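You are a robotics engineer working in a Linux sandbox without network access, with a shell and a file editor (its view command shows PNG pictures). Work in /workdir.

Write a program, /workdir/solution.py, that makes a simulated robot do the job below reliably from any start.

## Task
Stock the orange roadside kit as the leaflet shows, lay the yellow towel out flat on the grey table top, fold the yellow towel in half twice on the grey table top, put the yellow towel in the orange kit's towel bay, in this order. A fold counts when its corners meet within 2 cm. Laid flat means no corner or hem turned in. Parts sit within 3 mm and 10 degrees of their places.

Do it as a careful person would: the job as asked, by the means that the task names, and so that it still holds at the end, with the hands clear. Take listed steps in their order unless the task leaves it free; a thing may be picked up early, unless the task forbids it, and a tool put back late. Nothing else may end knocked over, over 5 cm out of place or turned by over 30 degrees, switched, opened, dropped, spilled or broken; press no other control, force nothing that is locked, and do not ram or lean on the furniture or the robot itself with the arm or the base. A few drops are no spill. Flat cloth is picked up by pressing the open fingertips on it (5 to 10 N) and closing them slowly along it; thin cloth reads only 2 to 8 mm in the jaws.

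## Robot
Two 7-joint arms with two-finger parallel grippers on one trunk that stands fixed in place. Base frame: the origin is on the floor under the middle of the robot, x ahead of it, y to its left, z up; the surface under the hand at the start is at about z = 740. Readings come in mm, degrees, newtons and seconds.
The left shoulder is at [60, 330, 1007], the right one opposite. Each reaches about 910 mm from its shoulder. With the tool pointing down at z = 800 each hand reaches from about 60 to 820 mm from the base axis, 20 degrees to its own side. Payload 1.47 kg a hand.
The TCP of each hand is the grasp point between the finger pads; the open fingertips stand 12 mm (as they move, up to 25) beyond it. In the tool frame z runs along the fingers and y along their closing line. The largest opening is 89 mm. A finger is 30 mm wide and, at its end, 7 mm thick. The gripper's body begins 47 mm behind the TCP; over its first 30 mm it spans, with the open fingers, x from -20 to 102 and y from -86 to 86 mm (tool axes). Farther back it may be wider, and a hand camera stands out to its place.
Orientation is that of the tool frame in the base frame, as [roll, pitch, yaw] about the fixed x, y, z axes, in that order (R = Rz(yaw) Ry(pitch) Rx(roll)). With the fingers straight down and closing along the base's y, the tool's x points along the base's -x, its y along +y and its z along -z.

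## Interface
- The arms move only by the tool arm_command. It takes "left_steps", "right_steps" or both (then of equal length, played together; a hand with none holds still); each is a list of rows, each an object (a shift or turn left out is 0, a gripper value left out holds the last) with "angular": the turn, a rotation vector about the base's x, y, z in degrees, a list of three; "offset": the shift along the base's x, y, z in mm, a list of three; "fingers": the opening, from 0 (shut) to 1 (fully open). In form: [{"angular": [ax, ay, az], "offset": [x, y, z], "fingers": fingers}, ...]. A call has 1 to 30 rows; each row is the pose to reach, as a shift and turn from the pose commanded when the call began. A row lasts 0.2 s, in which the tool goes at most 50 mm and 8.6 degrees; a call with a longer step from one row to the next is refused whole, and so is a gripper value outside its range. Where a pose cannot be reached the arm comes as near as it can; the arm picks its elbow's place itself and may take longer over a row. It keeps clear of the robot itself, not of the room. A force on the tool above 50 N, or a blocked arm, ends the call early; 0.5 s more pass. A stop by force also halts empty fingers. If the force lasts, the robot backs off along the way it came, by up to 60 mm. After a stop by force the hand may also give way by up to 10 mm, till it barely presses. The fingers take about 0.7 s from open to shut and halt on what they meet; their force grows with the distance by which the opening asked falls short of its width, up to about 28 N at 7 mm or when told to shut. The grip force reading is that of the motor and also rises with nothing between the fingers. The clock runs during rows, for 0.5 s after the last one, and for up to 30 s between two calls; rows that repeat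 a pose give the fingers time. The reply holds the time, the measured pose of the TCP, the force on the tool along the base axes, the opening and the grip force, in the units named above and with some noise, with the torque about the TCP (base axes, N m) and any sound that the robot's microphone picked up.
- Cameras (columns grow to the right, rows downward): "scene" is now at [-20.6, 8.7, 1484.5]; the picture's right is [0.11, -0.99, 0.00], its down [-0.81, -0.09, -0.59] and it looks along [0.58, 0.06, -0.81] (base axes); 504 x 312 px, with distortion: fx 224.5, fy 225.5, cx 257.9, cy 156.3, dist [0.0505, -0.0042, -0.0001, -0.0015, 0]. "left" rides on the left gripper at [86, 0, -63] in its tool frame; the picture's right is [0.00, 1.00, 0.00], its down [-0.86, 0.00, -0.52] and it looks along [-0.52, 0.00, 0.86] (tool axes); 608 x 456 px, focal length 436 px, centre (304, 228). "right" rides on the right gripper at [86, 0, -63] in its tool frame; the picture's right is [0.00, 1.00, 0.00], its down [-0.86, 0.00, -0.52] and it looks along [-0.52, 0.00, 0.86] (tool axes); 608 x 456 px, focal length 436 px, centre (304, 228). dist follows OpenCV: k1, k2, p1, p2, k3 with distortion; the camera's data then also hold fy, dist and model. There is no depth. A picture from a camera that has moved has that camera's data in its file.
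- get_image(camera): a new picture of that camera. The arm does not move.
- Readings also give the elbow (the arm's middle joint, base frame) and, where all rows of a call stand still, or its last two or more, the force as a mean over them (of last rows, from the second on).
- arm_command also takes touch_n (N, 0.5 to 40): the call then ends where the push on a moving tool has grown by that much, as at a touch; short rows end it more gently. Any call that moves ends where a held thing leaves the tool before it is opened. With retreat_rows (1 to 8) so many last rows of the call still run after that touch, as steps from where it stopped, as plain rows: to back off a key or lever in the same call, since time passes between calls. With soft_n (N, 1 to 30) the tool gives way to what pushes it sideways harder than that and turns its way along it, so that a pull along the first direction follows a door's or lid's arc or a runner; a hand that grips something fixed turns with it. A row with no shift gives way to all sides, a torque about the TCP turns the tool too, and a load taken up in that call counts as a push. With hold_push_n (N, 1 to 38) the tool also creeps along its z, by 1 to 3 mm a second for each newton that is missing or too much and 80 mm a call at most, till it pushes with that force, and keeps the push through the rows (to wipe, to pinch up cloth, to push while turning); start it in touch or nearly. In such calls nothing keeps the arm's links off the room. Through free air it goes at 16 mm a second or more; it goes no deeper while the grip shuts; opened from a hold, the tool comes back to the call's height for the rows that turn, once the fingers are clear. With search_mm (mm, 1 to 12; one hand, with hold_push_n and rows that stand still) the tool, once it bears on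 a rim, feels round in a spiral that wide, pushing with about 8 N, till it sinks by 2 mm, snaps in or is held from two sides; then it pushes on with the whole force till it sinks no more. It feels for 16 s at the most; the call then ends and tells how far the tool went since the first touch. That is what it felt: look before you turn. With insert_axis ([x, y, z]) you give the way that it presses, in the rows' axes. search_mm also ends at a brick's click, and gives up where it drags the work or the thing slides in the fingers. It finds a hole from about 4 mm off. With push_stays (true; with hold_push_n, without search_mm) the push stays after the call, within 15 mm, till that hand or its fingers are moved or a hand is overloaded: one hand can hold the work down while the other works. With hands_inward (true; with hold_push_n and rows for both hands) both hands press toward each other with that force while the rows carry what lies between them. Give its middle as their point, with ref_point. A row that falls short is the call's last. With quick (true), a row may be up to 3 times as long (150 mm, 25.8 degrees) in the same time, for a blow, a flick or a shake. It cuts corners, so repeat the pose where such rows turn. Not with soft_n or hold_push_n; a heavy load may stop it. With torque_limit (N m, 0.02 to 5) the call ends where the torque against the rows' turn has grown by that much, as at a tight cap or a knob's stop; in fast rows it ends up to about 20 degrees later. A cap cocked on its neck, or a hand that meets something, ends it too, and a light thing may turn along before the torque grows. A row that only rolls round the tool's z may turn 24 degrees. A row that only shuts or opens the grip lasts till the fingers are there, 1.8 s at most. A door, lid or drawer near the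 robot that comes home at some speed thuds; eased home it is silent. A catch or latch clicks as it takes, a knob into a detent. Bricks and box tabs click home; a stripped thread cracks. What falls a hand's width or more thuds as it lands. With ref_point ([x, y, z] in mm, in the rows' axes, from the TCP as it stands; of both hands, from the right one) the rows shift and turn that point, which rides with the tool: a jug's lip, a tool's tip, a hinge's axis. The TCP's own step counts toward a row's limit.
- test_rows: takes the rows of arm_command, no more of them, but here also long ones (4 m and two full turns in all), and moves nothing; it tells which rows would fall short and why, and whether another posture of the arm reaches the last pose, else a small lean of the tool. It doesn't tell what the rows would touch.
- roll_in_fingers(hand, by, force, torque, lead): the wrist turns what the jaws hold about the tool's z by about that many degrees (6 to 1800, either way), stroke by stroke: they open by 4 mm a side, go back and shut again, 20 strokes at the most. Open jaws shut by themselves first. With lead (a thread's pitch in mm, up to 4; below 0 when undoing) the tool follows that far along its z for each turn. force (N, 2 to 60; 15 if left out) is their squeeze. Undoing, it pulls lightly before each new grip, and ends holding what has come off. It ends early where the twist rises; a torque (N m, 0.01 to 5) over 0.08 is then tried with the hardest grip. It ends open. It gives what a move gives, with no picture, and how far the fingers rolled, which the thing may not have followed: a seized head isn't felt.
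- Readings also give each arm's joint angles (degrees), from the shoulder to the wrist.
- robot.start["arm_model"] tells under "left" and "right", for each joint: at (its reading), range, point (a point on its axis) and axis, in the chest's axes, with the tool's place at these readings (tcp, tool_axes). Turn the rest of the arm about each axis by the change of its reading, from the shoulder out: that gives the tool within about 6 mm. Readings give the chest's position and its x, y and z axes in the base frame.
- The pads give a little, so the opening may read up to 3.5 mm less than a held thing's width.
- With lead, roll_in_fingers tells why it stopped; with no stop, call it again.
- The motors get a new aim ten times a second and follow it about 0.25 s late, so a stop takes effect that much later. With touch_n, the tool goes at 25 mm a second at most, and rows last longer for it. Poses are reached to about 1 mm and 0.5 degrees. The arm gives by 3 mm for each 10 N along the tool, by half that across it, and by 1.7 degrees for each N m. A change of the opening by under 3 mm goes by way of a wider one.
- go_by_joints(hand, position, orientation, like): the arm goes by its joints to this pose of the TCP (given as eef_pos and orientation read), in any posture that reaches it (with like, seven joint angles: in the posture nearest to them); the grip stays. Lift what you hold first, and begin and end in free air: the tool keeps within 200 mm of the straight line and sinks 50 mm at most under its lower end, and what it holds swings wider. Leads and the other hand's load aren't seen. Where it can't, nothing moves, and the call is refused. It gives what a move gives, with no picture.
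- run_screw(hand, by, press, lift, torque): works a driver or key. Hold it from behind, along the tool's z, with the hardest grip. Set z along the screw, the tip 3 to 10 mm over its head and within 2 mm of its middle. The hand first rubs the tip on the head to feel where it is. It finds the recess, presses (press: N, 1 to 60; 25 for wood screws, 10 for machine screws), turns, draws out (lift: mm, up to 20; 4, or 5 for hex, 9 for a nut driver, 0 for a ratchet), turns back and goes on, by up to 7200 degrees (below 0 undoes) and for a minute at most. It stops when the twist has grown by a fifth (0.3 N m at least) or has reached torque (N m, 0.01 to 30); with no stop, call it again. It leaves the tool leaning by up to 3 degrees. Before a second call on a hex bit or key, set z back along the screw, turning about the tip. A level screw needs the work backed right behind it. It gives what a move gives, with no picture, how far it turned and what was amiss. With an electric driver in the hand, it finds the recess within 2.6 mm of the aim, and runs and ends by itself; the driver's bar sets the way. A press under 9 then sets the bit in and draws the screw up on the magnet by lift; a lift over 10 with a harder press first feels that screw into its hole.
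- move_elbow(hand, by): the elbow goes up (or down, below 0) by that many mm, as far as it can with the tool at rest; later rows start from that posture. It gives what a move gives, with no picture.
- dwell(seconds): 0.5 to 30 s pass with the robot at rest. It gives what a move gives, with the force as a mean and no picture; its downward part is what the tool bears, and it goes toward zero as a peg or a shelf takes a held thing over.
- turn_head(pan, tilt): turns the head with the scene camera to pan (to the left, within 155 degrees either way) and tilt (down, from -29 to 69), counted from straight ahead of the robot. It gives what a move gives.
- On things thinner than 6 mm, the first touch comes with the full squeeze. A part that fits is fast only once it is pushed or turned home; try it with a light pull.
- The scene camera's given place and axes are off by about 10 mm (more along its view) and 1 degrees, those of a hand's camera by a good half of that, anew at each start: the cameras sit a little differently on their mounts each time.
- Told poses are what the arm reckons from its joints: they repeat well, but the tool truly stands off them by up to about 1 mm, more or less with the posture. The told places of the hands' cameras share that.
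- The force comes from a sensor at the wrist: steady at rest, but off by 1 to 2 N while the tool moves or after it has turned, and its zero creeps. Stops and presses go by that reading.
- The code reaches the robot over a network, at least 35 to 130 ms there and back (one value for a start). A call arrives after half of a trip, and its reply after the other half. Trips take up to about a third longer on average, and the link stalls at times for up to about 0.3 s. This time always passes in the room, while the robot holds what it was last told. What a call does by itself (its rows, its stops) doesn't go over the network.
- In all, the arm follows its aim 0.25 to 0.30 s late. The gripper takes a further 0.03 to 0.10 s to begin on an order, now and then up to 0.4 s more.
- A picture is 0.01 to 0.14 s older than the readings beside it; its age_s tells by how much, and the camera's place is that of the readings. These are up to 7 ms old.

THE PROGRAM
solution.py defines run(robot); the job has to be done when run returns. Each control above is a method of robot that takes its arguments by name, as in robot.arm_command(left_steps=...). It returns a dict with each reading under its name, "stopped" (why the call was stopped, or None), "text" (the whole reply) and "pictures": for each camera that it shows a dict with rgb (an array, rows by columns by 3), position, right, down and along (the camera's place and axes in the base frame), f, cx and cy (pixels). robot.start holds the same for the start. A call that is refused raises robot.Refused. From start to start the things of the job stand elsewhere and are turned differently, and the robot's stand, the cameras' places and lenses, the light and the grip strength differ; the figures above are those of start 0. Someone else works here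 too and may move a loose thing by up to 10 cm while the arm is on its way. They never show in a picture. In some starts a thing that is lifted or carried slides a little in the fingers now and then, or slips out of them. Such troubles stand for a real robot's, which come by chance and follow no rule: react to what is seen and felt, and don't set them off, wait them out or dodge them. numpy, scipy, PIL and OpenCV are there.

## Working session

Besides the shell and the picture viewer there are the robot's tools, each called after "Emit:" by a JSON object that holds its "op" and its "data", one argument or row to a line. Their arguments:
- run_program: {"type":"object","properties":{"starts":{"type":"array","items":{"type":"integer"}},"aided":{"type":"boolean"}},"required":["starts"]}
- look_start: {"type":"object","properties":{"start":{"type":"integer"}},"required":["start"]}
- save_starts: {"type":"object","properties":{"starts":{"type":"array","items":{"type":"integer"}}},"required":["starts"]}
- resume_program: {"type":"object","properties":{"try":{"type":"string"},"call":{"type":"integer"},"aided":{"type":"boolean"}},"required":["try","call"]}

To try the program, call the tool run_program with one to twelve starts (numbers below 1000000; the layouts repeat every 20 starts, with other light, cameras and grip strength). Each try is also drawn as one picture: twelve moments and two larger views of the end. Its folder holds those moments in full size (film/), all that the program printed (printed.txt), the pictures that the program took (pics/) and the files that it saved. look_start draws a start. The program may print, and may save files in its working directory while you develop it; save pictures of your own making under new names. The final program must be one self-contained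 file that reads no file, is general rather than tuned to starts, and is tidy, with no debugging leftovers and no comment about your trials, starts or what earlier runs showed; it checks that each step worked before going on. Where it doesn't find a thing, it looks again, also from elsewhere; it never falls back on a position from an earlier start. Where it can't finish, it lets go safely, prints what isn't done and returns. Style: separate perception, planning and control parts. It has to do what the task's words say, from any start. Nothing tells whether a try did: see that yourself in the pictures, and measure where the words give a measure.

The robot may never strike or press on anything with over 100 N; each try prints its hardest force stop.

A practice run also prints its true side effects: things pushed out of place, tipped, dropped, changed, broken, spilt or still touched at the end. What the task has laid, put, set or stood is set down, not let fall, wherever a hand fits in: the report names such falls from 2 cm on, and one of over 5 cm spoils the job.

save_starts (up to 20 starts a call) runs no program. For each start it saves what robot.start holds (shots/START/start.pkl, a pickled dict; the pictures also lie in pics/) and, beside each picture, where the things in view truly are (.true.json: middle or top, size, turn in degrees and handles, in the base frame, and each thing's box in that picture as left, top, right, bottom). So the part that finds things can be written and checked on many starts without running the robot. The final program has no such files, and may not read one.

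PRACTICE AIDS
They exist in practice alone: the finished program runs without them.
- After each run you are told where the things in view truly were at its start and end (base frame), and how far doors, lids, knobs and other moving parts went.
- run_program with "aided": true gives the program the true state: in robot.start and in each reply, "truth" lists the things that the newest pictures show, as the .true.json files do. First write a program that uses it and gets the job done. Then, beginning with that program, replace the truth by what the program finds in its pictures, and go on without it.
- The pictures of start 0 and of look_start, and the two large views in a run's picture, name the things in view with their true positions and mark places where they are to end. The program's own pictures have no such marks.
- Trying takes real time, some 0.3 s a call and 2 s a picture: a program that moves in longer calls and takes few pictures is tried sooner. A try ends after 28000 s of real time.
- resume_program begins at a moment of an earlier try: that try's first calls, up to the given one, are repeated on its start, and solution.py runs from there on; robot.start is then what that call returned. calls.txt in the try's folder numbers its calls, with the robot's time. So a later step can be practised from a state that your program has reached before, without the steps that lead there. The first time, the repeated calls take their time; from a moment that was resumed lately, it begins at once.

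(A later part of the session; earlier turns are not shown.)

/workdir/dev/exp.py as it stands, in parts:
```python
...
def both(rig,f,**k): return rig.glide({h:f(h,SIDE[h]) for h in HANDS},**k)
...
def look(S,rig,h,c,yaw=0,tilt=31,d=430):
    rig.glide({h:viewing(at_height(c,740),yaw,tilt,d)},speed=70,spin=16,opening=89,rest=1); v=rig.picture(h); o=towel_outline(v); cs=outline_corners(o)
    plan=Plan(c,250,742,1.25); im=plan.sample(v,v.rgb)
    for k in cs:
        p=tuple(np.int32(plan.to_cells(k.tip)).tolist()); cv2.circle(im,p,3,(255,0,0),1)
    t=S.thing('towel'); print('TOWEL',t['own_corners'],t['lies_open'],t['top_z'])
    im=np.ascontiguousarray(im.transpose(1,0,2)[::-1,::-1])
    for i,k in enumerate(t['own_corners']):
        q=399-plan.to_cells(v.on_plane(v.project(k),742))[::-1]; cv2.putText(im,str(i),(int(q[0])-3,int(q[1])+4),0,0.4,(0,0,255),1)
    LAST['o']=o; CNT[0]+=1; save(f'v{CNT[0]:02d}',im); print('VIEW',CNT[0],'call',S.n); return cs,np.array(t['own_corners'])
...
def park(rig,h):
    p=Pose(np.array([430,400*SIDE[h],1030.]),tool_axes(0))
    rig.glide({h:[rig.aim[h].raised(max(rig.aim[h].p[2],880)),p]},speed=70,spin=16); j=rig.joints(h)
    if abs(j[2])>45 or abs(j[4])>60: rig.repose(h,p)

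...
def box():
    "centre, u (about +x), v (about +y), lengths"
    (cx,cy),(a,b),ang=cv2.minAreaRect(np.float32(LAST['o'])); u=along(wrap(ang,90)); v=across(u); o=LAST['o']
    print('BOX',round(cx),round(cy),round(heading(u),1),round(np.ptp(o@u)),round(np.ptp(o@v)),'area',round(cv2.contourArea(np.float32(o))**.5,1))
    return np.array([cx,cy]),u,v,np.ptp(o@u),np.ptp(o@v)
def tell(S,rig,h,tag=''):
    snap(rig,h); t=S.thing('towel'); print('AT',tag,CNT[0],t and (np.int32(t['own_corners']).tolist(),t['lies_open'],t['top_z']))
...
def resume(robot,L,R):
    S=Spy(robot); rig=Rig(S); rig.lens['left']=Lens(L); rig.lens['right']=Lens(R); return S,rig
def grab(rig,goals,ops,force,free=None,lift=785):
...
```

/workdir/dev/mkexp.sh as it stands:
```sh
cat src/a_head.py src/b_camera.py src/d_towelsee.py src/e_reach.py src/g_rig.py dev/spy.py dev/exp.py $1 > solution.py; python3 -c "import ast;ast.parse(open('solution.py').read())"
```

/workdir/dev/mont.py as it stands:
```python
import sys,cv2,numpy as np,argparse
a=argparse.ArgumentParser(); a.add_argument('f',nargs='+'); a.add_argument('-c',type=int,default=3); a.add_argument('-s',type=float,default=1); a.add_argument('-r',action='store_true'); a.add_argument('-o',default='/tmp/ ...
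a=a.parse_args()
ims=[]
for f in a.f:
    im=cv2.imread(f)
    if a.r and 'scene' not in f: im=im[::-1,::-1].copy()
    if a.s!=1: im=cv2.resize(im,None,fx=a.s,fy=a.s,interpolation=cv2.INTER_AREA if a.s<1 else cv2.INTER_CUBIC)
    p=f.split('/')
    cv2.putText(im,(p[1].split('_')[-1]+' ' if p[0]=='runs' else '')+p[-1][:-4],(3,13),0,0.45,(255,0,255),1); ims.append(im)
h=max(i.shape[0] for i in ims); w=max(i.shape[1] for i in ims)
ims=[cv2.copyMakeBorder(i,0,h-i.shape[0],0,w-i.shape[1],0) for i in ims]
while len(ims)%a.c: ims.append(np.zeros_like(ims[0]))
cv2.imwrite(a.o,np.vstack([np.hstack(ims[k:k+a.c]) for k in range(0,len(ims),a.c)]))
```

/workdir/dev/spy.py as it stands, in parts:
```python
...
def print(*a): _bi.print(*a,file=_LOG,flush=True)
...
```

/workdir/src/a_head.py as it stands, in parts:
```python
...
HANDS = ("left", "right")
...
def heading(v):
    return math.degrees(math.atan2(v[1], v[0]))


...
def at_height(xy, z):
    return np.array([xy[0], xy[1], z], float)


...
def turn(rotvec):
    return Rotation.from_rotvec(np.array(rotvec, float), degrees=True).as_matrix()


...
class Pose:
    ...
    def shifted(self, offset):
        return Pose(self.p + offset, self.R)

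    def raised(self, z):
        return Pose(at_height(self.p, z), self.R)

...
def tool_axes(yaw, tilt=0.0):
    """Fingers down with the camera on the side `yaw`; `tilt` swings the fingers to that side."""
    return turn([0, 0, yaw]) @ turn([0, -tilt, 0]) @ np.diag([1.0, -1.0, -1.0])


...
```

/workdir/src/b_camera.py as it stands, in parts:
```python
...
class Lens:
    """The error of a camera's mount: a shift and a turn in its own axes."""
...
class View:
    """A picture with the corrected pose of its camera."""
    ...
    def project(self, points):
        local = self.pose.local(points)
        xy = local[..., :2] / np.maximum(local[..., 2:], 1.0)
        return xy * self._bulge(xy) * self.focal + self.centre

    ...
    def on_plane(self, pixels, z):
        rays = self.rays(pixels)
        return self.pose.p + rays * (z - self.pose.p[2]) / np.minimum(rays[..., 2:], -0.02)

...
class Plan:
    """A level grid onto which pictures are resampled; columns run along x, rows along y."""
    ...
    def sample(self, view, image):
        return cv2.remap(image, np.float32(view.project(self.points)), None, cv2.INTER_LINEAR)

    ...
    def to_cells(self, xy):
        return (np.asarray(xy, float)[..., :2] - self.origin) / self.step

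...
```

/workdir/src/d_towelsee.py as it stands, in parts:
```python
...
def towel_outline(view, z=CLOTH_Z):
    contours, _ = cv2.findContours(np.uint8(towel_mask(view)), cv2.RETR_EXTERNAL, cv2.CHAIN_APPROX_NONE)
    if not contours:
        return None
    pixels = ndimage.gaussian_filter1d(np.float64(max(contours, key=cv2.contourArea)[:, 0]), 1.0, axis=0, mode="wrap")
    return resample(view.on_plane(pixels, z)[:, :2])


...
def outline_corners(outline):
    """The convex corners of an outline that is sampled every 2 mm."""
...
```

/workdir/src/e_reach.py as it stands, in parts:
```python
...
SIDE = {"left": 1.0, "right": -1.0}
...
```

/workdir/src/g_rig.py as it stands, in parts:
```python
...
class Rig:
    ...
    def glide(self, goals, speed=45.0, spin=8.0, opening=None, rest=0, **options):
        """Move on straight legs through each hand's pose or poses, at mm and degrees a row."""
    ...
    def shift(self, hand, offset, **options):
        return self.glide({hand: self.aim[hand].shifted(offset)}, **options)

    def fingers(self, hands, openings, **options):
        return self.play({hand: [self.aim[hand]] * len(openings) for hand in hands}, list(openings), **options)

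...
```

Emit:
{"op": "resume_program", "data": {
  "try": "011_start10",
  "call": 70,
  "aided": true
}}

```text
start 10: the program ran to its end; ended at 225 s after 56 calls; force stops 0; side effects: none; picture: runs/023_start10/film.png
truly, at the start (base frame, mm): green grease pot middle [312.0, -256.0, 764.0], turned -8.0 degrees; red tape roll middle [522.0, -519.0, 749.0], turned 96.0 degrees; spare wheel bearing middle [620.0, -326.0, 756.0], turned -131.0 degrees; yellow paste bottle middle [604.0, -496.0, 774.0], turned 63.0 degrees; gold wheel nut middle [419.0, -475.0, 755.0], turned -121.0 degrees; gold wheel nut middle [431.0, -364.0, 764.0], turned -80.0 degrees; gold wheel nut middle [641.0, -217.0, 755.0], turned -47.0 degrees; blue penlight middle [371.0, -519.0, 778.0], turned 18.0 degrees; yellow towel middle [486.0, -63.0, 754.0], its own corners [[509.0, 43.0, 741.0], [605.0, -84.0, 741.0], [531.0, -170.0, 741.0], [427.0, -82.0, 741.0]], 38% lying open; grey table top top [620.0, -55.0, 740.0], turned -90.0 degrees; orange kit's towel bay top [407.0, 255.0, 744.0], turned -90.0 degrees; spares board middle [460.0, -355.0, 744.0], turned -90.0 degrees; orange kit tray middle [472.0, 255.0, 750.0], turned -90.0 degrees; roadside kit leaflet middle [781.0, -172.0, 873.0], turned -89.0 degrees
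truly, at the end (base frame, mm): green grease pot middle [312.0, -256.0, 764.0], turned -7.0 degrees; red tape roll middle [522.0, -519.0, 749.0], turned 96.0 degrees; spare wheel bearing middle [620.0, -326.0, 756.0], turned -131.0 degrees; yellow paste bottle middle [604.0, -496.0, 774.0], turned 63.0 degrees; gold wheel nut middle [419.0, -475.0, 755.0], turned -121.0 degrees; gold wheel nut middle [431.0, -364.0, 764.0], turned -80.0 degrees; gold wheel nut middle [641.0, -217.0, 755.0], turned -47.0 degrees; blue penlight middle [371.0, -519.0, 778.0], turned 18.0 degrees; yellow towel middle [446.0, 266.0, 759.0], its own corners [[463.0, 121.0, 762.0], [420.0, 225.0, 765.0], [429.0, 304.0, 745.0], [454.0, 152.0, 745.0]], 25% lying open; grey table top top [620.0, -55.0, 740.0], turned -90.0 degrees; orange kit's towel bay top [407.0, 255.0, 744.0], turned -90.0 degrees; orange kit tray middle [472.0, 255.0, 750.0], turned -90.0 degrees; spares board middle [460.0, -355.0, 744.0], turned -90.0 degrees
```

```bash
cd /workdir; for r in 022 023; do grep -E "PINCH|TOWEL|BOX|reach|^AT|REFUS|left the" runs/${r}_start10/log.txt | grep -v zero| sed 's/\.0,/,/g;s/\.0\]/]/g;s/, /,/g' | cut -c1-200; done; python3 dev/mont.py runs/022_start10/v0[2-9].png runs/023_start10/v0[2-9].png -c 4 -s 0.9
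```

```text
TOWEL [[361,-212,741],[365,-202,743],[367,84,747],[365,83,746]] 0.51 766.0
BOX 430 -64 -3.1 149 300 area 205.2
TOWEL [[359,-219,741],[359,-214,745],[364,76,748],[361,74,748]] 0.5 765.0
BOX 433 -70 -1.5 147 299 area 205.3
PINCH [64,48,32] 10 771 {'left': 3,'right': 5.2}
AT pinched2 3 ([[356,-195,741],[351,-179,745],[366,57,749],[363,55,749]],0.42,774.0)
AT hang2 4 ([[335,-133,741],[322,-186,759],[343,-129,746],[336,-128,746]],0.11,886.0)
TOWEL [[332,-102,741],[320,-87,758],[338,-67,741],[336,-82,741]] 0.26 783.0
BOX 406 -32 -5.7 165 149 area 145.4
PINCH [56,42,28] 12 773 {'left': 3.7}
AT pinched3 6 ([[336,-101,748],[339,-77,759],[341,-65,741],[340,-81,741]],0.22,782.0)
AT bay 7 ([[368,138,771],[359,166,759],[377,123,760],[379,123,761]],0.24,787.0)
AT spread 8 ([[366,141,773],[357,166,759],[377,124,767],[378,124,769]],0.25,780.0)
TOWEL [[365,142,773],[357,166,759],[377,125,768],[377,125,770]] 0.26 778.0
BOX 410 210 19.1 168 162 area 153.4
TOWEL [[361,-212,741],[365,-202,743],[367,84,747],[365,83,746]] 0.51 766.0
BOX 430 -64 -3.1 149 300 area 205.2
TOWEL [[331,-247,741],[335,-232,743],[354,43,748],[352,44,748]] 0.51 761.0
BOX 416 -105 -4.3 146 298 area 203.3
PINCH [54,40,27] 10 770 {'left': 2.2,'right': 2.2}
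AT pinched2 3 ([[348,-245,741],[345,-230,745],[355,22,742],[371,36,751]],0.45,774.0)
AT hang2 4 ([[405,-197,741],[342,-166,741],[345,-142,741],[402,-70,750]],0.18,888.0)
TOWEL [[464,-175,741],[336,-106,743],[343,-105,741],[406,-60,741]] 0.34 776.0
BOX 427 -66 1.1 187 215 area 166.9
PINCH [56,42,28] 12 773 {'left': 2.2,'right': 0.0}
AT pinched3 6 ([[445,-180,741],[326,-84,741],[339,-83,741],[407,-55,741]],0.29,774.0)
AT bay 7 ([[465,125,749],[411,227,761],[433,303,745],[455,152,745]],0.23,797.0)
AT spread 8 ([[463,121,762],[410,225,766],[430,303,745],[454,152,745]],0.24,796.0)
TOWEL [[463,121,762],[420,225,765],[429,304,745],[454,152,745]] 0.25 797.0
BOX 448 251 23.2 109 267 area 142.1
```

View /tmp/m.png

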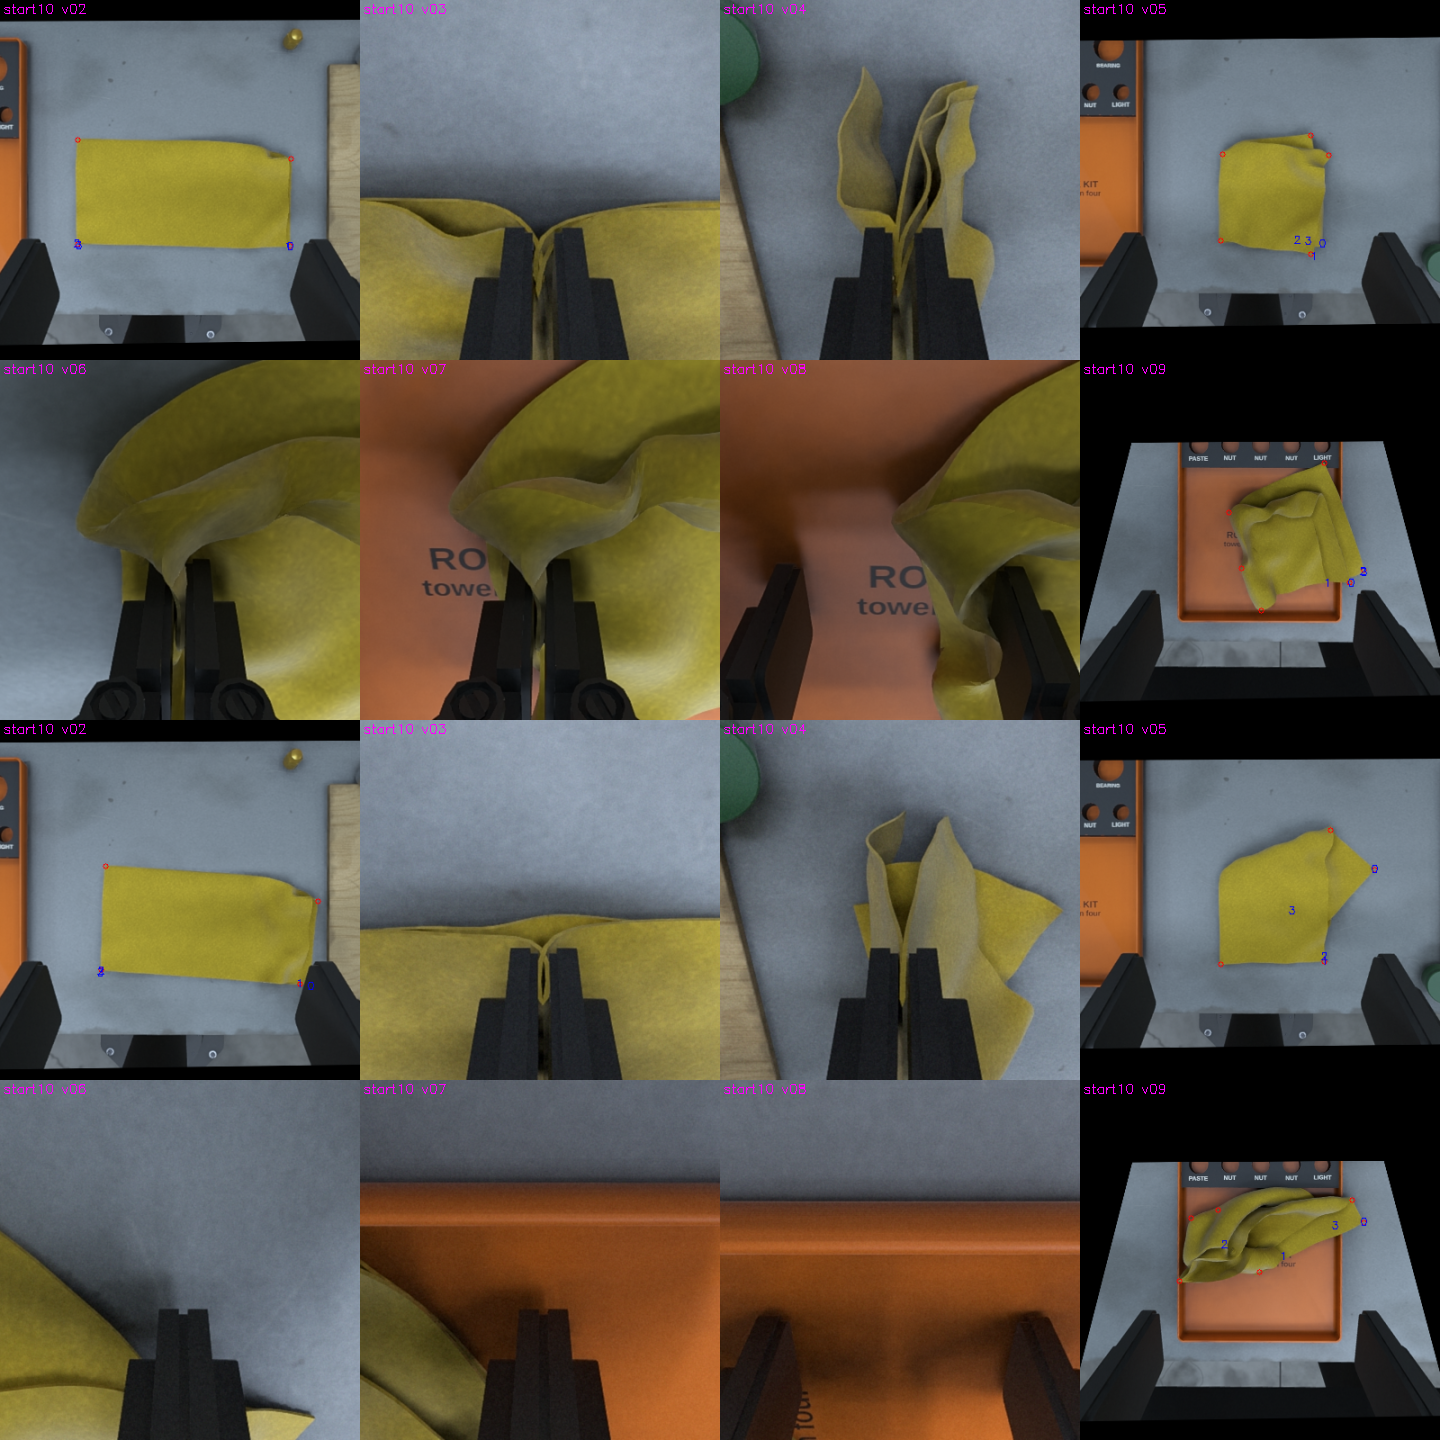

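```bash
cd /workdir && for r in 022 023; do sed -n 6,16p runs/${r}_start10/log.txt | sed 's/\.0,/,/g;s/\.0\]/]/g;s/, /,/g;s/ j\[[^]]*\]//g;s/ o\[[^]]*\]//g;s/ M\[[^]]*\]//g' | cut -c1-200; done; ls runs/023_start10 runs/023_start10/film; python3 dev/mont.py runs/011_start10/v0[12].png runs/023_start10/v0[12].png -c 4 -s 1
```

```text
  # 3 arm 142.4 5 l p[421.1,58.3,800] F[1.5,-0.2,0.5] w70.3 r p[408.4,-186.4,800.8] F[-0.6,0.5,1.2] w69.6  
  # 4 arm 143.6 7 l p[420.8,59,763.6] F[1.4,-0.3,0.1] w70.3 r p[408,-186.1,764.4] F[-0.1,0.4,1.7] w69.6  
  # 5 arm 144.6 11 l p[421.9,58.6,761.5] F[1.3,0.3,4.9] w70.7 r p[408.1,-186,762.2] F[0,1,2.1] w69.9 hold_push_n=6  
  # 6 arm 146.0 17 l p[422.7,67.1,761.5] F[1.1,-4.3,4.9] w70.7 r p[408,-196.1,761.6] F[-0.1,4.6,5] w69.9 hold_push_n=6  
  # 7 arm 147.4 22 l p[421,70.9,896.5] F[1.4,-0.1,0.1] w70.3 r p[406.7,-198.1,898.1] F[-0.5,-0.1,1.2] w69.6  
  # 8 arm 149.4 24 r p[428.7,-402,1028] F[-0.6,0.8,0.1] w69.6  
  # 9 arm 151.4 26 l p[410.8,-61.3,1068.4] F[-0.1,-1.3,-0.2] w88.8  
  # 10 get_image left
TOWEL [[359,-219,741],[359,-214,745],[364,76,748],[361,74,748]] 0.5 765.0
VIEW 2 call 10
BOX 433 -70 -1.5 147 299 area 205.3
  # 3 arm 142.4 5 l p[421.3,58.8,799.9] F[1.5,-0.2,0.4] w70.3 r p[407.9,-186,800.8] F[-0.5,0.6,0.9] w69.6  
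  # 4 arm 143.6 8 l p[421.1,58.7,763.8] F[1.5,-0.3,0.1] w70.3 r p[407.1,-186,764.2] F[-0.1,0.3,1.7] w69.6  
  # 5 arm 145.1 15 l p[422.5,58.1,761.7] F[1,0.2,4.6] w70.3 r p[407.6,-185.8,762.2] F[0.5,0.8,2] w69.9 hold_push_n=6  
  # 6 arm 146.5 22 l p[422.8,66.1,761.5] F[0.5,-5.2,6.5] w70.3 r p[407.8,-195.8,761.6] F[-0.3,5.3,5.8] w69.9 hold_push_n=6  
  # 7 arm 147.9 28 l p[421.6,71.2,895.9] F[1.1,-0.2,0] w69.9 r p[406.8,-198.2,897.4] F[0,0.2,1.1] w69.6  
  # 8 arm 150.7 32 r p[428.8,-401.1,1027.3] F[-0.2,0.7,0.5] w69.6  
  # 9 arm 152.7 34 l p[411.6,-65.4,1072.9] F[-0.3,-1.1,-0.2] w88.8  
  # 10 get_image left
TOWEL [[331,-247,741],[335,-232,743],[354,43,748],[352,44,748]] 0.51 761.0
VIEW 2 call 10
BOX 416 -105 -4.3 146 298 area 203.3
runs/023_start10:
calls.txt
film
film.png
log.txt
pics
printed.txt
solution.py
v01.png
v02.png
v03.png
v04.png
v05.png
v06.png
v07.png
v08.png
v09.png

runs/023_start10/film:
00_136s.png
01_144s.png
02_153s.png
03_161s.png
04_171s.png
05_180s.png
06_180s.png
07_190s.png
08_201s.png
09_212s.png
10_225s.png
11_225s.png
```

View /tmp/m.png

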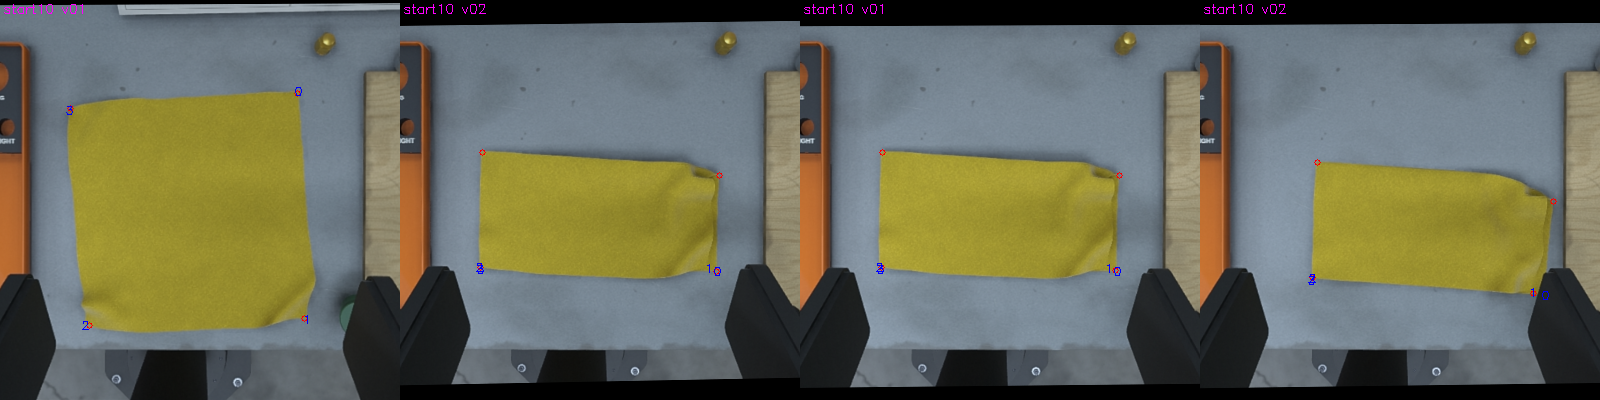

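```bash
cd /workdir && cat >> dev/exp.py <<'E'
def fold1(S,rig,W,V,lean=35,inset=16):
    look(S,rig,'left',W,0,31,480); c,u,v,a,b=box(); yaw=heading(u)
    rig.glide({'left':Pose(at_height(c+v*150,950),tool_axes(60))},speed=70,spin=16)
    grab(rig,{h:(c+v*s*(147-inset),yaw+90*s) for h,s in SIDE.items()},*V); tell(S,rig,'right','pinched1'); tell(S,rig,'left','pinched1')
    P=lambda h,x,z,t=0:Pose(np.array([W[0]+x,W[1]+SIDE[h]*(147-inset),z]),turn([0,t,0])@tool_axes(90*SIDE[h]))
    both(rig,lambda h,s:[rig.aim[h].raised(910),P(h,-110,910)],speed=25,rest=2)
    both(rig,lambda h,s:[P(h,-85,872),P(h,-40,855),P(h,50,772,lean)],speed=20)
    rig.fingers(HANDS,[20]); both(rig,lambda h,s:rig.aim[h].shifted([40,0,45]),speed=20)
    park(rig,'right')
def fold2(S,rig,W,bay,V,lean=25):
    look(S,rig,'left',W,0,31,430); c,u,v,a,b=box()
    yaw=heading(u); Y={'left':0,'right':-179.9}; I={'left':8,'right':16}
    both(rig,lambda h,s:Pose(at_height(c+u*s*70+v*s*150,920),tool_axes(-Y[h]*0.5)),speed=70,spin=16)
    both(rig,lambda h,s:Pose(at_height(c+u*s*80+v*s*100,880),tool_axes(-Y[h]*0.95)),speed=70,spin=16)
    grab(rig,{h:(c+u*s*(a/2-I[h]),yaw+Y[h]) for h,s in SIDE.items()},*V); tell(S,rig,'right','pinched2'); tell(S,rig,'left','pinched2')
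    P=lambda h,y,z,t=0:Pose(np.array([bay[0]+SIDE[h]*(a/2-I[h]),W[1]+y,z]),turn([-t,0,0])@tool_axes(Y[h]))
    both(rig,lambda h,s:[rig.aim[h].raised(895),P(h,-100,895)],speed=25,rest=2); tell(S,rig,'right','hang2')
    both(rig,lambda h,s:[P(h,-90,878),P(h,-5,853),P(h,40,832),P(h,105,776,lean)],speed=20)
    rig.fingers(HANDS,[24]); both(rig,lambda h,s:rig.aim[h].shifted([0,30,55]),speed=20)
    both(rig,lambda h,s:Pose(at_height(W+[s*70,s*170],920),tool_axes(-Y[h]*0.9)),speed=70,spin=16); park(rig,'right')
def stow1(S,rig,W,bay,ops,inner,force=12,free=773):
    look(S,rig,'left',W+[-30,50],0,31,380); c,u,v,a,b=box(); yaw=heading(u)
    grab(rig,{'left':(c+v*(b/2-inner+ops[0]/2),yaw)},ops,force,free,lift=778); tell(S,rig,'left','pinched3')
    P=lambda y,z,t=0:Pose(np.array([bay[0],bay[1]+y,z]),turn([-t,0,0])@tool_axes(0))
    rig.glide({'left':[P(-170,800,30),P(-60,800,30),P(55,780,30)]},speed=20); tell(S,rig,'left','bay')
    rig.fingers(['left'],[22]); rig.shift('left',[0,25,50],speed=20)
    look(S,rig,'left',bay,0,10,300); box()
def r10(robot):
    S,rig=resume(robot,[1.2,3.1,-3,-.4,-.3,-.4],[-.6,-1.8,9.5,.2,.1,0]); return S,rig,np.array([452,-65.]),np.array([407,255.])
E
cat > dev/lg.sh <<'E'
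grep -E "PINCH|TOWEL|BOX|VIEW|reach|^AT|REFUS|left the" $1/log.txt | grep -v zero | sed 's/\.0,/,/g;s/\.0\]/]/g;s/, /,/g;s/ j\[[^]]*\]//g' | cut -c1-${2:-200}
E
cat > /tmp/e.py <<'E'
def run(robot):
    S,rig,W,bay=r10(robot)
    fold1(S,rig,W,([70,52,35],8,769))
    fold2(S,rig,W,bay,([84,63,42],11,771))
    stow1(S,rig,W,bay,[80,60,42,28],62)
E
sh dev/mkexp.sh /tmp/e.py
```

```text
(no output)
```

Emit:
{"op": "resume_program", "data": {
  "try": "009_start10",
  "call": 57,
  "aided": true
}}

```text
start 10: the program ran to its end; ended at 209 s after 60 calls; force stops 0; side effects: none; picture: runs/024_start10/film.png
truly, at the start (base frame, mm): green grease pot middle [312.0, -256.0, 764.0], turned -8.0 degrees; red tape roll middle [522.0, -519.0, 749.0], turned 96.0 degrees; spare wheel bearing middle [620.0, -326.0, 756.0], turned -131.0 degrees; yellow paste bottle middle [604.0, -496.0, 774.0], turned 63.0 degrees; gold wheel nut middle [419.0, -475.0, 755.0], turned -121.0 degrees; gold wheel nut middle [431.0, -364.0, 764.0], turned -80.0 degrees; gold wheel nut middle [641.0, -217.0, 755.0], turned -47.0 degrees; blue penlight middle [371.0, -519.0, 778.0], turned 18.0 degrees; yellow towel middle [486.0, -63.0, 754.0], its own corners [[509.0, 43.0, 741.0], [605.0, -84.0, 741.0], [531.0, -170.0, 741.0], [427.0, -82.0, 741.0]], 38% lying open; grey table top top [620.0, -55.0, 740.0], turned -90.0 degrees; orange kit's towel bay top [407.0, 255.0, 744.0], turned -90.0 degrees; spares board middle [460.0, -355.0, 744.0], turned -90.0 degrees; orange kit tray middle [472.0, 255.0, 750.0], turned -90.0 degrees; roadside kit leaflet middle [781.0, -172.0, 873.0], turned -89.0 degrees
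truly, at the end (base frame, mm): green grease pot middle [312.0, -256.0, 764.0], turned -7.0 degrees; red tape roll middle [522.0, -519.0, 749.0], turned 96.0 degrees; spare wheel bearing middle [620.0, -326.0, 756.0], turned -131.0 degrees; yellow paste bottle middle [604.0, -496.0, 774.0], turned 63.0 degrees; gold wheel nut middle [419.0, -475.0, 755.0], turned -121.0 degrees; gold wheel nut middle [431.0, -364.0, 764.0], turned -80.0 degrees; gold wheel nut middle [641.0, -217.0, 755.0], turned -47.0 degrees; blue penlight middle [371.0, -519.0, 778.0], turned 18.0 degrees; yellow towel middle [401.0, 269.0, 751.0], its own corners [[330.0, 203.0, 746.0], [334.0, 208.0, 751.0], [328.0, 209.0, 745.0], [376.0, 171.0, 745.0]], 28% lying open; grey table top top [620.0, -55.0, 740.0], turned -90.0 degrees; orange kit's towel bay top [407.0, 255.0, 744.0], turned -90.0 degrees; orange kit tray middle [472.0, 255.0, 750.0], turned -90.0 degrees; spares board middle [460.0, -355.0, 744.0], turned -90.0 degrees
```

```bash
cd /workdir; sh dev/lg.sh runs/024_start10; python3 dev/mont.py runs/024_start10/v*.png -c 4 -s 0.9
```

```text
TOWEL [[587,-188,742],[301,-200,741],[293,79,741],[563,99,741]] 0.97 756.0
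VIEW 1 call 2
BOX 435 -55 5.2 299 292 area 287.0
PINCH [70,52,35] 8 769 {'left': 4.1,'right': 3.0}
AT pinched1 2 ([[575,-181,742],[324,-198,743],[318,89,741],[522,105,741]],0.82,772.0)
AT pinched1 3 ([[575,-181,742],[324,-198,743],[318,89,741],[522,105,741]],0.82,772.0)
TOWEL [[357,-201,741],[360,-198,746],[380,86,756],[396,80,753]] 0.49 767.0
VIEW 4 call 21
BOX 433 -60 -1.0 148 297 area 201.6
PINCH [84,63,42] 11 771 {'left': 3.7,'right': 4.8}
AT pinched2 5 ([[361,-170,741],[366,-167,746],[371,47,741],[410,63,753]],0.39,788.0)
AT pinched2 6 ([[361,-170,741],[366,-167,746],[371,47,741],[410,63,753]],0.39,788.0)
AT hang2 7 ([[337,-170,759],[343,-172,766],[348,-163,762],[391,-140,752]],0.08,904.0)
TOWEL [[338,-82,741],[343,-79,746],[336,-61,741],[406,-63,741]] 0.28 760.0
VIEW 8 call 43
BOX 416 -14 3.2 161 164 area 150.8
PINCH [80,60,42,28] 12 773 {'left': 7.0}
AT pinched3 9 ([[336,-49,741],[341,-46,746],[332,-29,741],[403,-31,741]],0.22,785.0)
AT bay 10 ([[331,203,746],[334,208,751],[328,209,745],[376,171,745]],0.24,786.0)
TOWEL [[330,203,746],[334,208,751],[328,209,745],[376,171,745]] 0.28 776.0
VIEW 11 call 60
BOX 398 270 10.6 162 186 area 153.2
```

View /tmp/m.png

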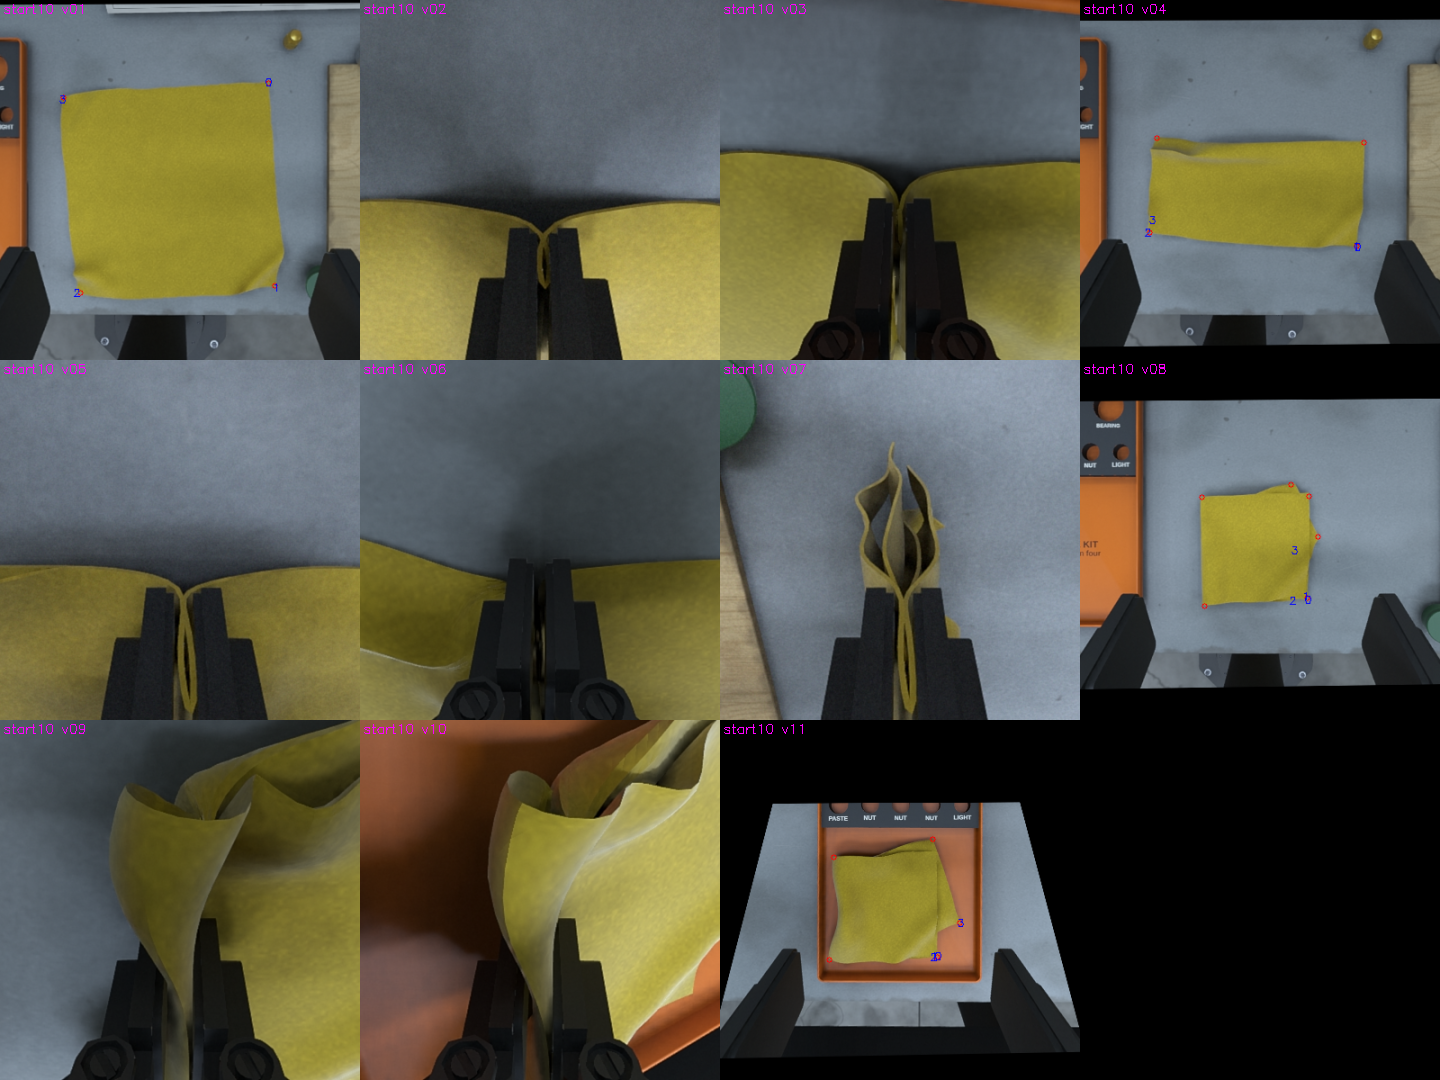

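```bash
cd /workdir
sed -n 5,20p runs/024_start10/log.txt | sed 's/\.0,/,/g;s/\.0\]/]/g;s/, /,/g;s/ j\[[^]]*\]//g;s/hold_push_n=\(....\)[0-9]*/H\1/' | cut -c1-250; sed -n 32,43p runs/024_start10/log.txt | sed 's/\.0,/,/g;s/\.0\]/]/g;s/, /,/g;s/ j\[[^]]*\]//g;s/hold_push_n=\(....\)[0-9]*/H\1/' | cut -c1-250; grep -h PINCH runs/01[0-3]*/log.txt runs/009*/log.txt | cut -c1-70
```

```text
BOX 435 -55 5.2 299 292 area 287.0
  # 3 arm 112.4 3 l p[421,94.7,949.5] F[0.6,0,0] w88.4 M[0,0.09,0] o[179.8,0.4,60.2]  
  # 4 arm 114.3 5 l p[422.5,76.7,798.8] F[1.9,0.1,-0.1] w69.6 M[0,0.3,0] o[179.8,0.1,95.5] r p[447,-184.7,799.3] F[0.1,0.2,0.7] w70.3 M[-0.04,0.02,0] o[180,0.2,-84.6]  
  # 5 arm 115.7 7 l p[423.2,76,775.8] F[1.9,-0.2,0.1] w69.6 M[0.03,0.29,-0.01] o[179.7,0.1,95.4] r p[446.6,-185.2,776.1] F[-0.1,0.4,0.7] w70.3 M[-0.07,-0.02,0] o[-179.9,0.3,-84.6]  
AT zero {'left': np.float64(0.1),'right': np.float64(0.7)}
  # 6 arm 116.7 9 l p[423.7,75.7,761.6] F[2,-0.2,0.3] w69.6 M[0.03,0.29,-0.01] o[179.7,0.1,95.4] r p[447.3,-185.6,762.3] F[0,-0.2,0.9] w70.3 M[0.01,-0.02,0] o[-179.9,0.3,-84.6]  
  # 7 arm 118.4 14 l p[424.6,75,760.2] F[-0.2,1.6,9.6] w70.7 M[0.04,0.43,-0.02] o[179.8,0.2,95.3] r p[448.7,-184.4,761] F[-0.7,0.8,9.6] w68.5 M[-0.1,0.14,-0.02] o[-179.6,0.2,-84.6] H8.4  
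  # 8 arm 119.8 18 l p[426.2,73.7,764.2] F[2.5,-1.3,8.1] w52.5 M[0.03,0.31,0.02] o[179.4,0.5,95.3] r p[449.1,-184,764.5] F[-1.1,1.2,9.4] w51.1 M[-0.05,0.05,0] o[-179.8,0.2,-84.6] H8.4  
  # 9 arm 121.0 22 l p[425.6,73.5,766.4] F[1.2,-0.5,10.4] w34.4 M[0.03,0.3,0] o[179.6,0.4,95.3] r p[448.4,-184,766.9] F[-0.4,0,8.6] w32.6 M[-0.07,0.1,0] o[-179.6,-0.1,-84.6] H8.4  
  # 10 arm 121.8 25 l p[425,73.9,766.5] F[1.9,-1.3,5] w34.0 M[0.01,0.23,-0.02] o[179.6,0.3,95.3] r p[448.4,-184,767] F[0,0.7,5.3] w32.6 M[-0.07,0.06,-0.01] o[-179.6,-0.1,-84.6]  
  # 11 arm 127.4 42 l p[425.2,74.4,767] F[2.9,-0.8,6] w4.1 M[0.01,0.21,0] o[179.7,0.5,95.5] r p[447.3,-184.7,766.8] F[-1.2,0.4,4.6] w3.0 M[-0.03,0.02,0] o[-180,0.3,-84.6]  
  # 12 arm 128.4 46 l p[422.5,75.7,779.6] F[1.8,-0.6,0.1] w4.1 M[0.04,0.26,-0.01] o[-179.9,0.2,95.4] r p[446.9,-185.4,780.8] F[-0.1,1.1,0.8] w3.0 M[-0.12,-0.01,-0.01] o[-180,0.3,-84.6]  
PINCH [70,52,35] 8 769 {'left': 4.1,'right': 3.0}
  # 13 get_image right
AT pinched1 2 ([[575,-181,742],[324,-198,743],[318,89,741],[522,105,741]],0.82,772.0)
  # 14 get_image left
  # 22 arm 145.8 93 l p[506.7,88.9,919.5] F[-0.4,-0.1,0.3] w88.8 M[0.02,-0.05,0] o[179.9,0,0] r p[359.5,-210.4,915.5] F[-0.1,0.5,0.9] w20.0 M[-0.09,-0.02,-0.01] o[179.9,0.2,89.7]  
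  # 23 arm 148.4 95 l p[515.8,38.2,880.1] F[-0.6,-0.2,0.3] w88.8 M[0.02,-0.1,0] o[179.9,0,0] r p[349.9,-160.1,875.8] F[-0.1,0.1,3.2] w20.0 M[-0.02,-0.02,-0.01] o[179.6,0.1,170.7]  
  # 24 arm 150.4 96 l p[500.8,-60.6,800] F[-0.6,-0.1,0.2] w84.0 M[0.02,-0.1,0] o[179.9,-0.3,-1] r p[373.5,-60.2,796.1] F[-0.2,0.5,3.5] w83.6 M[-0.08,-0.02,0] o[179.9,0.4,178.8]  
  # 25 arm 151.8 99 l p[500.3,-60.4,776.1] F[-0.8,-0.3,0.3] w84.0 M[0.05,-0.12,0] o[179.9,-0.1,-1] r p[373.3,-59.9,772.1] F[-0.1,1,3] w83.6 M[-0.16,-0.01,0] o[179.9,0.4,178.8]  
AT zero {'left': np.float64(0.3),'right': np.float64(3.0)}
  # 26 arm 152.8 104 l p[500.5,-60.9,758.8] F[-0.6,0.2,0.4] w84.0 M[-0.01,-0.1,-0.01] o[-180,-0.1,-1] r p[374,-59.7,756.7] F[-1.1,-0.9,10.7] w84.7 M[-0.17,0.07,-0.03] o[179.9,0.4,178.8]  
  # 27 arm 154.0 109 l p[501.9,-62.2,755.9] F[-2.2,2.3,11.3] w85.5 M[0.31,0.03,0] o[-179.9,-0.3,-1] r p[373.9,-59.8,756.3] F[-1.4,-0.6,12.9] w85.1 M[-0.24,0.01,-0.01] o[179.9,0.5,178.8] H12.6  
  # 28 arm 156.3 119 l p[503.7,-64.4,761.4] F[-0.2,-0.5,12.4] w64.8 M[-0.08,0.05,0] o[179.2,-0.5,-1.3] r p[376.1,-58.5,763] F[1.8,0.6,10.8] w63.6 M[-0.14,-0.04,0.01] o[179.2,0.6,178.7] H12.6  
  # 29 arm 157.7 125 l p[503.6,-65.6,765.7] F[0.2,-1.8,13.1] w42.2 M[-0.19,0.02,0.03] o[179.1,-0.7,-1.2] r p[376.2,-57.3,766.5] F[0.9,1.2,15.5] w40.7 M[-0.07,-0.05,0.02] o[179.2,0.6,179] H12.6  
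  # 30 arm 158.5 128 l p[502.4,-64.3,765.9] F[-1.3,-0.5,9.8] w41.4 M[-0.07,0.03,0.01] o[179.2,-0.4,-1.2] r p[374.4,-59.3,767.3] F[0.6,1.5,6.4] w40.0 M[-0.14,-0.06,0] o[179.5,0.3,179]  
  # 31 arm 164.1 157 l p[502.5,-63.2,767.1] F[-0.6,1,10.9] w3.7 M[0.06,0.03,0.02] o[179.4,-0.4,-0.9] r p[374.5,-59.7,768.3] F[0.6,-0.4,9.5] w5.2 M[-0.14,-0.08,0.01] o[179.6,0.7,178.8]  
  # 32 arm 165.1 163 l p[500,-61.3,773.1] F[-0.3,-0.2,0.1] w3.7 M[0.04,-0.05,0.01] o[179.6,-0.1,-1] r p[373.2,-60.8,779.5] F[-0.5,0.4,3.5] w4.8 M[-0.08,-0.09,0] o[179.6,0.1,178.9]  
PINCH 44 8 6 0 {'left': 2.2, 'right': 1.9}
PINCH 56 10 6 0 {'left': 3.0}
PINCH 44 8 6 0 {'left': 2.2, 'right': 1.5}
PINCH 56 10 6 0 {'left': 2.2}
PINCH 50 8 6 0 {'left': 3.3}
PINCH 56 7 4 0 {'left': 3.3}
PINCH 50 7 4 0 {'left': 3.0}
PINCH 46 7 6 0 {'right': 2.5}
PINCH 46 7 6 0 {'left': 2.0}
PINCH 46 7 6 0 {'left': 0.8}
PINCH 46 7 6 1 {'left': 2.8}
PINCH 46 7 6 0 {'left': 2.5, 'right': 2.5}
PINCH 46 7 6 0 {'left': 13.7, 'right': 3.6}
PINCH 50 9 6 0 {'right': 3.1}
PINCH 46 7 6 0 {'right': 2.8}
PINCH 46 7 6 0 {'left': 10.5}
PINCH 46 7 6 0 {'left': 0.0}
PINCH 46 7 6 1 {'left': 2.8}
PINCH 46 7 6 0 {'left': 2.8, 'right': 0.0}
PINCH 46 7 6 1 {'right': 0.0}
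PINCH 46 7 6 2 {'right': 38.8}
PINCH 46 7 6 0 {'left': 3.5, 'right': 0.0}
PINCH 46 7 6 1 {'right': 0.0}
PINCH 46 7 6 2 {'right': 0.0}
PINCH 50 9 6 0 {'right': 2.8}
PINCH 46 7 6 0 {'right': 3.0}
PINCH 46 7 6 0 {'left': 0.0}
PINCH 46 7 6 1 {'left': 1.9}
PINCH 46 7 6 0 {'left': 0.7}
PINCH 46 7 6 1 {'left': 2.2}
PINCH 46 7 6 0 {'left': 2.2, 'right': 2.2}
PINCH 46 7 6 0 {'left': 2.2, 'right': 2.2}
PINCH 50 9 6 0 {'right': 3.7}
PINCH 46 7 6 0 {'right': 2.4}
PINCH 46 7 6 0 {'left': 3.2}
PINCH 46 7 6 0 {'left': 0.0}
PINCH 46 7 6 1 {'left': 2.4}
PINCH 46 7 6 0 {'left': 3.2, 'right': 2.4}
PINCH 46 7 6 0 {'left': 2.4, 'right': 2.8}
PINCH 50 9 6 0 {'right': 3.6}
```

```bash
cd /workdir && cat > dev/lib.py <<'E'
import glob,pickle,sys
exec('\n'.join(open(f).read() for f in sorted(glob.glob('/workdir/src/*.py'))))
np.set_printoptions(precision=1,suppress=True,linewidth=200)
CAL=pickle.load(open('/workdir/dev/cal004.pkl','rb'))
S4=[3,5,7,10,11,12,13,15,17,18]
def data(s): return pickle.load(open(f'/workdir/runs/004_start{s}/data.pkl','rb'))
def view(s,d): return View(d['pic'],Lens(CAL[s,d['hand']]) if d['hand']!='scene' else Lens(),d['hand']!='scene')
def up(im): return np.ascontiguousarray(np.swapaxes(im,0,1)[::-1,::-1])
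def sheet(ims,cols,name='/tmp/m.png'):
    h=max(i.shape[0] for i in ims); w=max(i.shape[1] for i in ims); out=np.zeros((h*-(-len(ims)//cols),w*cols,3),np.uint8)
    for k,i in enumerate(ims): out[k//cols*h:k//cols*h+i.shape[0],k%cols*w:k%cols*w+i.shape[1]]=i if i.ndim==3 else i[...,None]
    cv2.imwrite(name,out[...,::-1])
E
python3 - <<'E'
exec(open('/workdir/dev/lib.py').read())
print(list(CAL.items())[:2])
ims=[]
for s in S4:
    D=data(s); d=[x for x in D if x['tag']=='towel'][0]; v=view(s,d); t=[x for x in d['truth'] if x['name'].endswith('towel')][0]
    p=Plan(t['centre'],150,742,1.0); im=p.sample(v,v.rgb)
    for k in t['own_corners']: cv2.circle(im,tuple(np.int32(p.to_cells(v.on_plane(v.project(k),742))).tolist()),6,(0,0,255),1)
    im=up(im)
    for k in outline_corners(towel_outline(v)):
        q=np.int32(299-p.to_cells(k.tip)[::-1]).tolist(); cv2.circle(im,q,2,(255,0,0),-1); cv2.putText(im,f'{k.angle:.0f}/{k.runs.min():.0f}/{k.bluntness:.1f}',(min(q[0],220),q[1]-6),0,0.35,(0,0,0),1)
    ims.append(im)
sheet(ims,5)
E
```

```text
[((3, 'left'), array([ 1.5,  2.3,  3.8, -0.2, -0.1,  0.2])), ((3, 'right'), array([ 2.1,  2.9,  0.7, -0. ,  0.2, -0.8]))]
```

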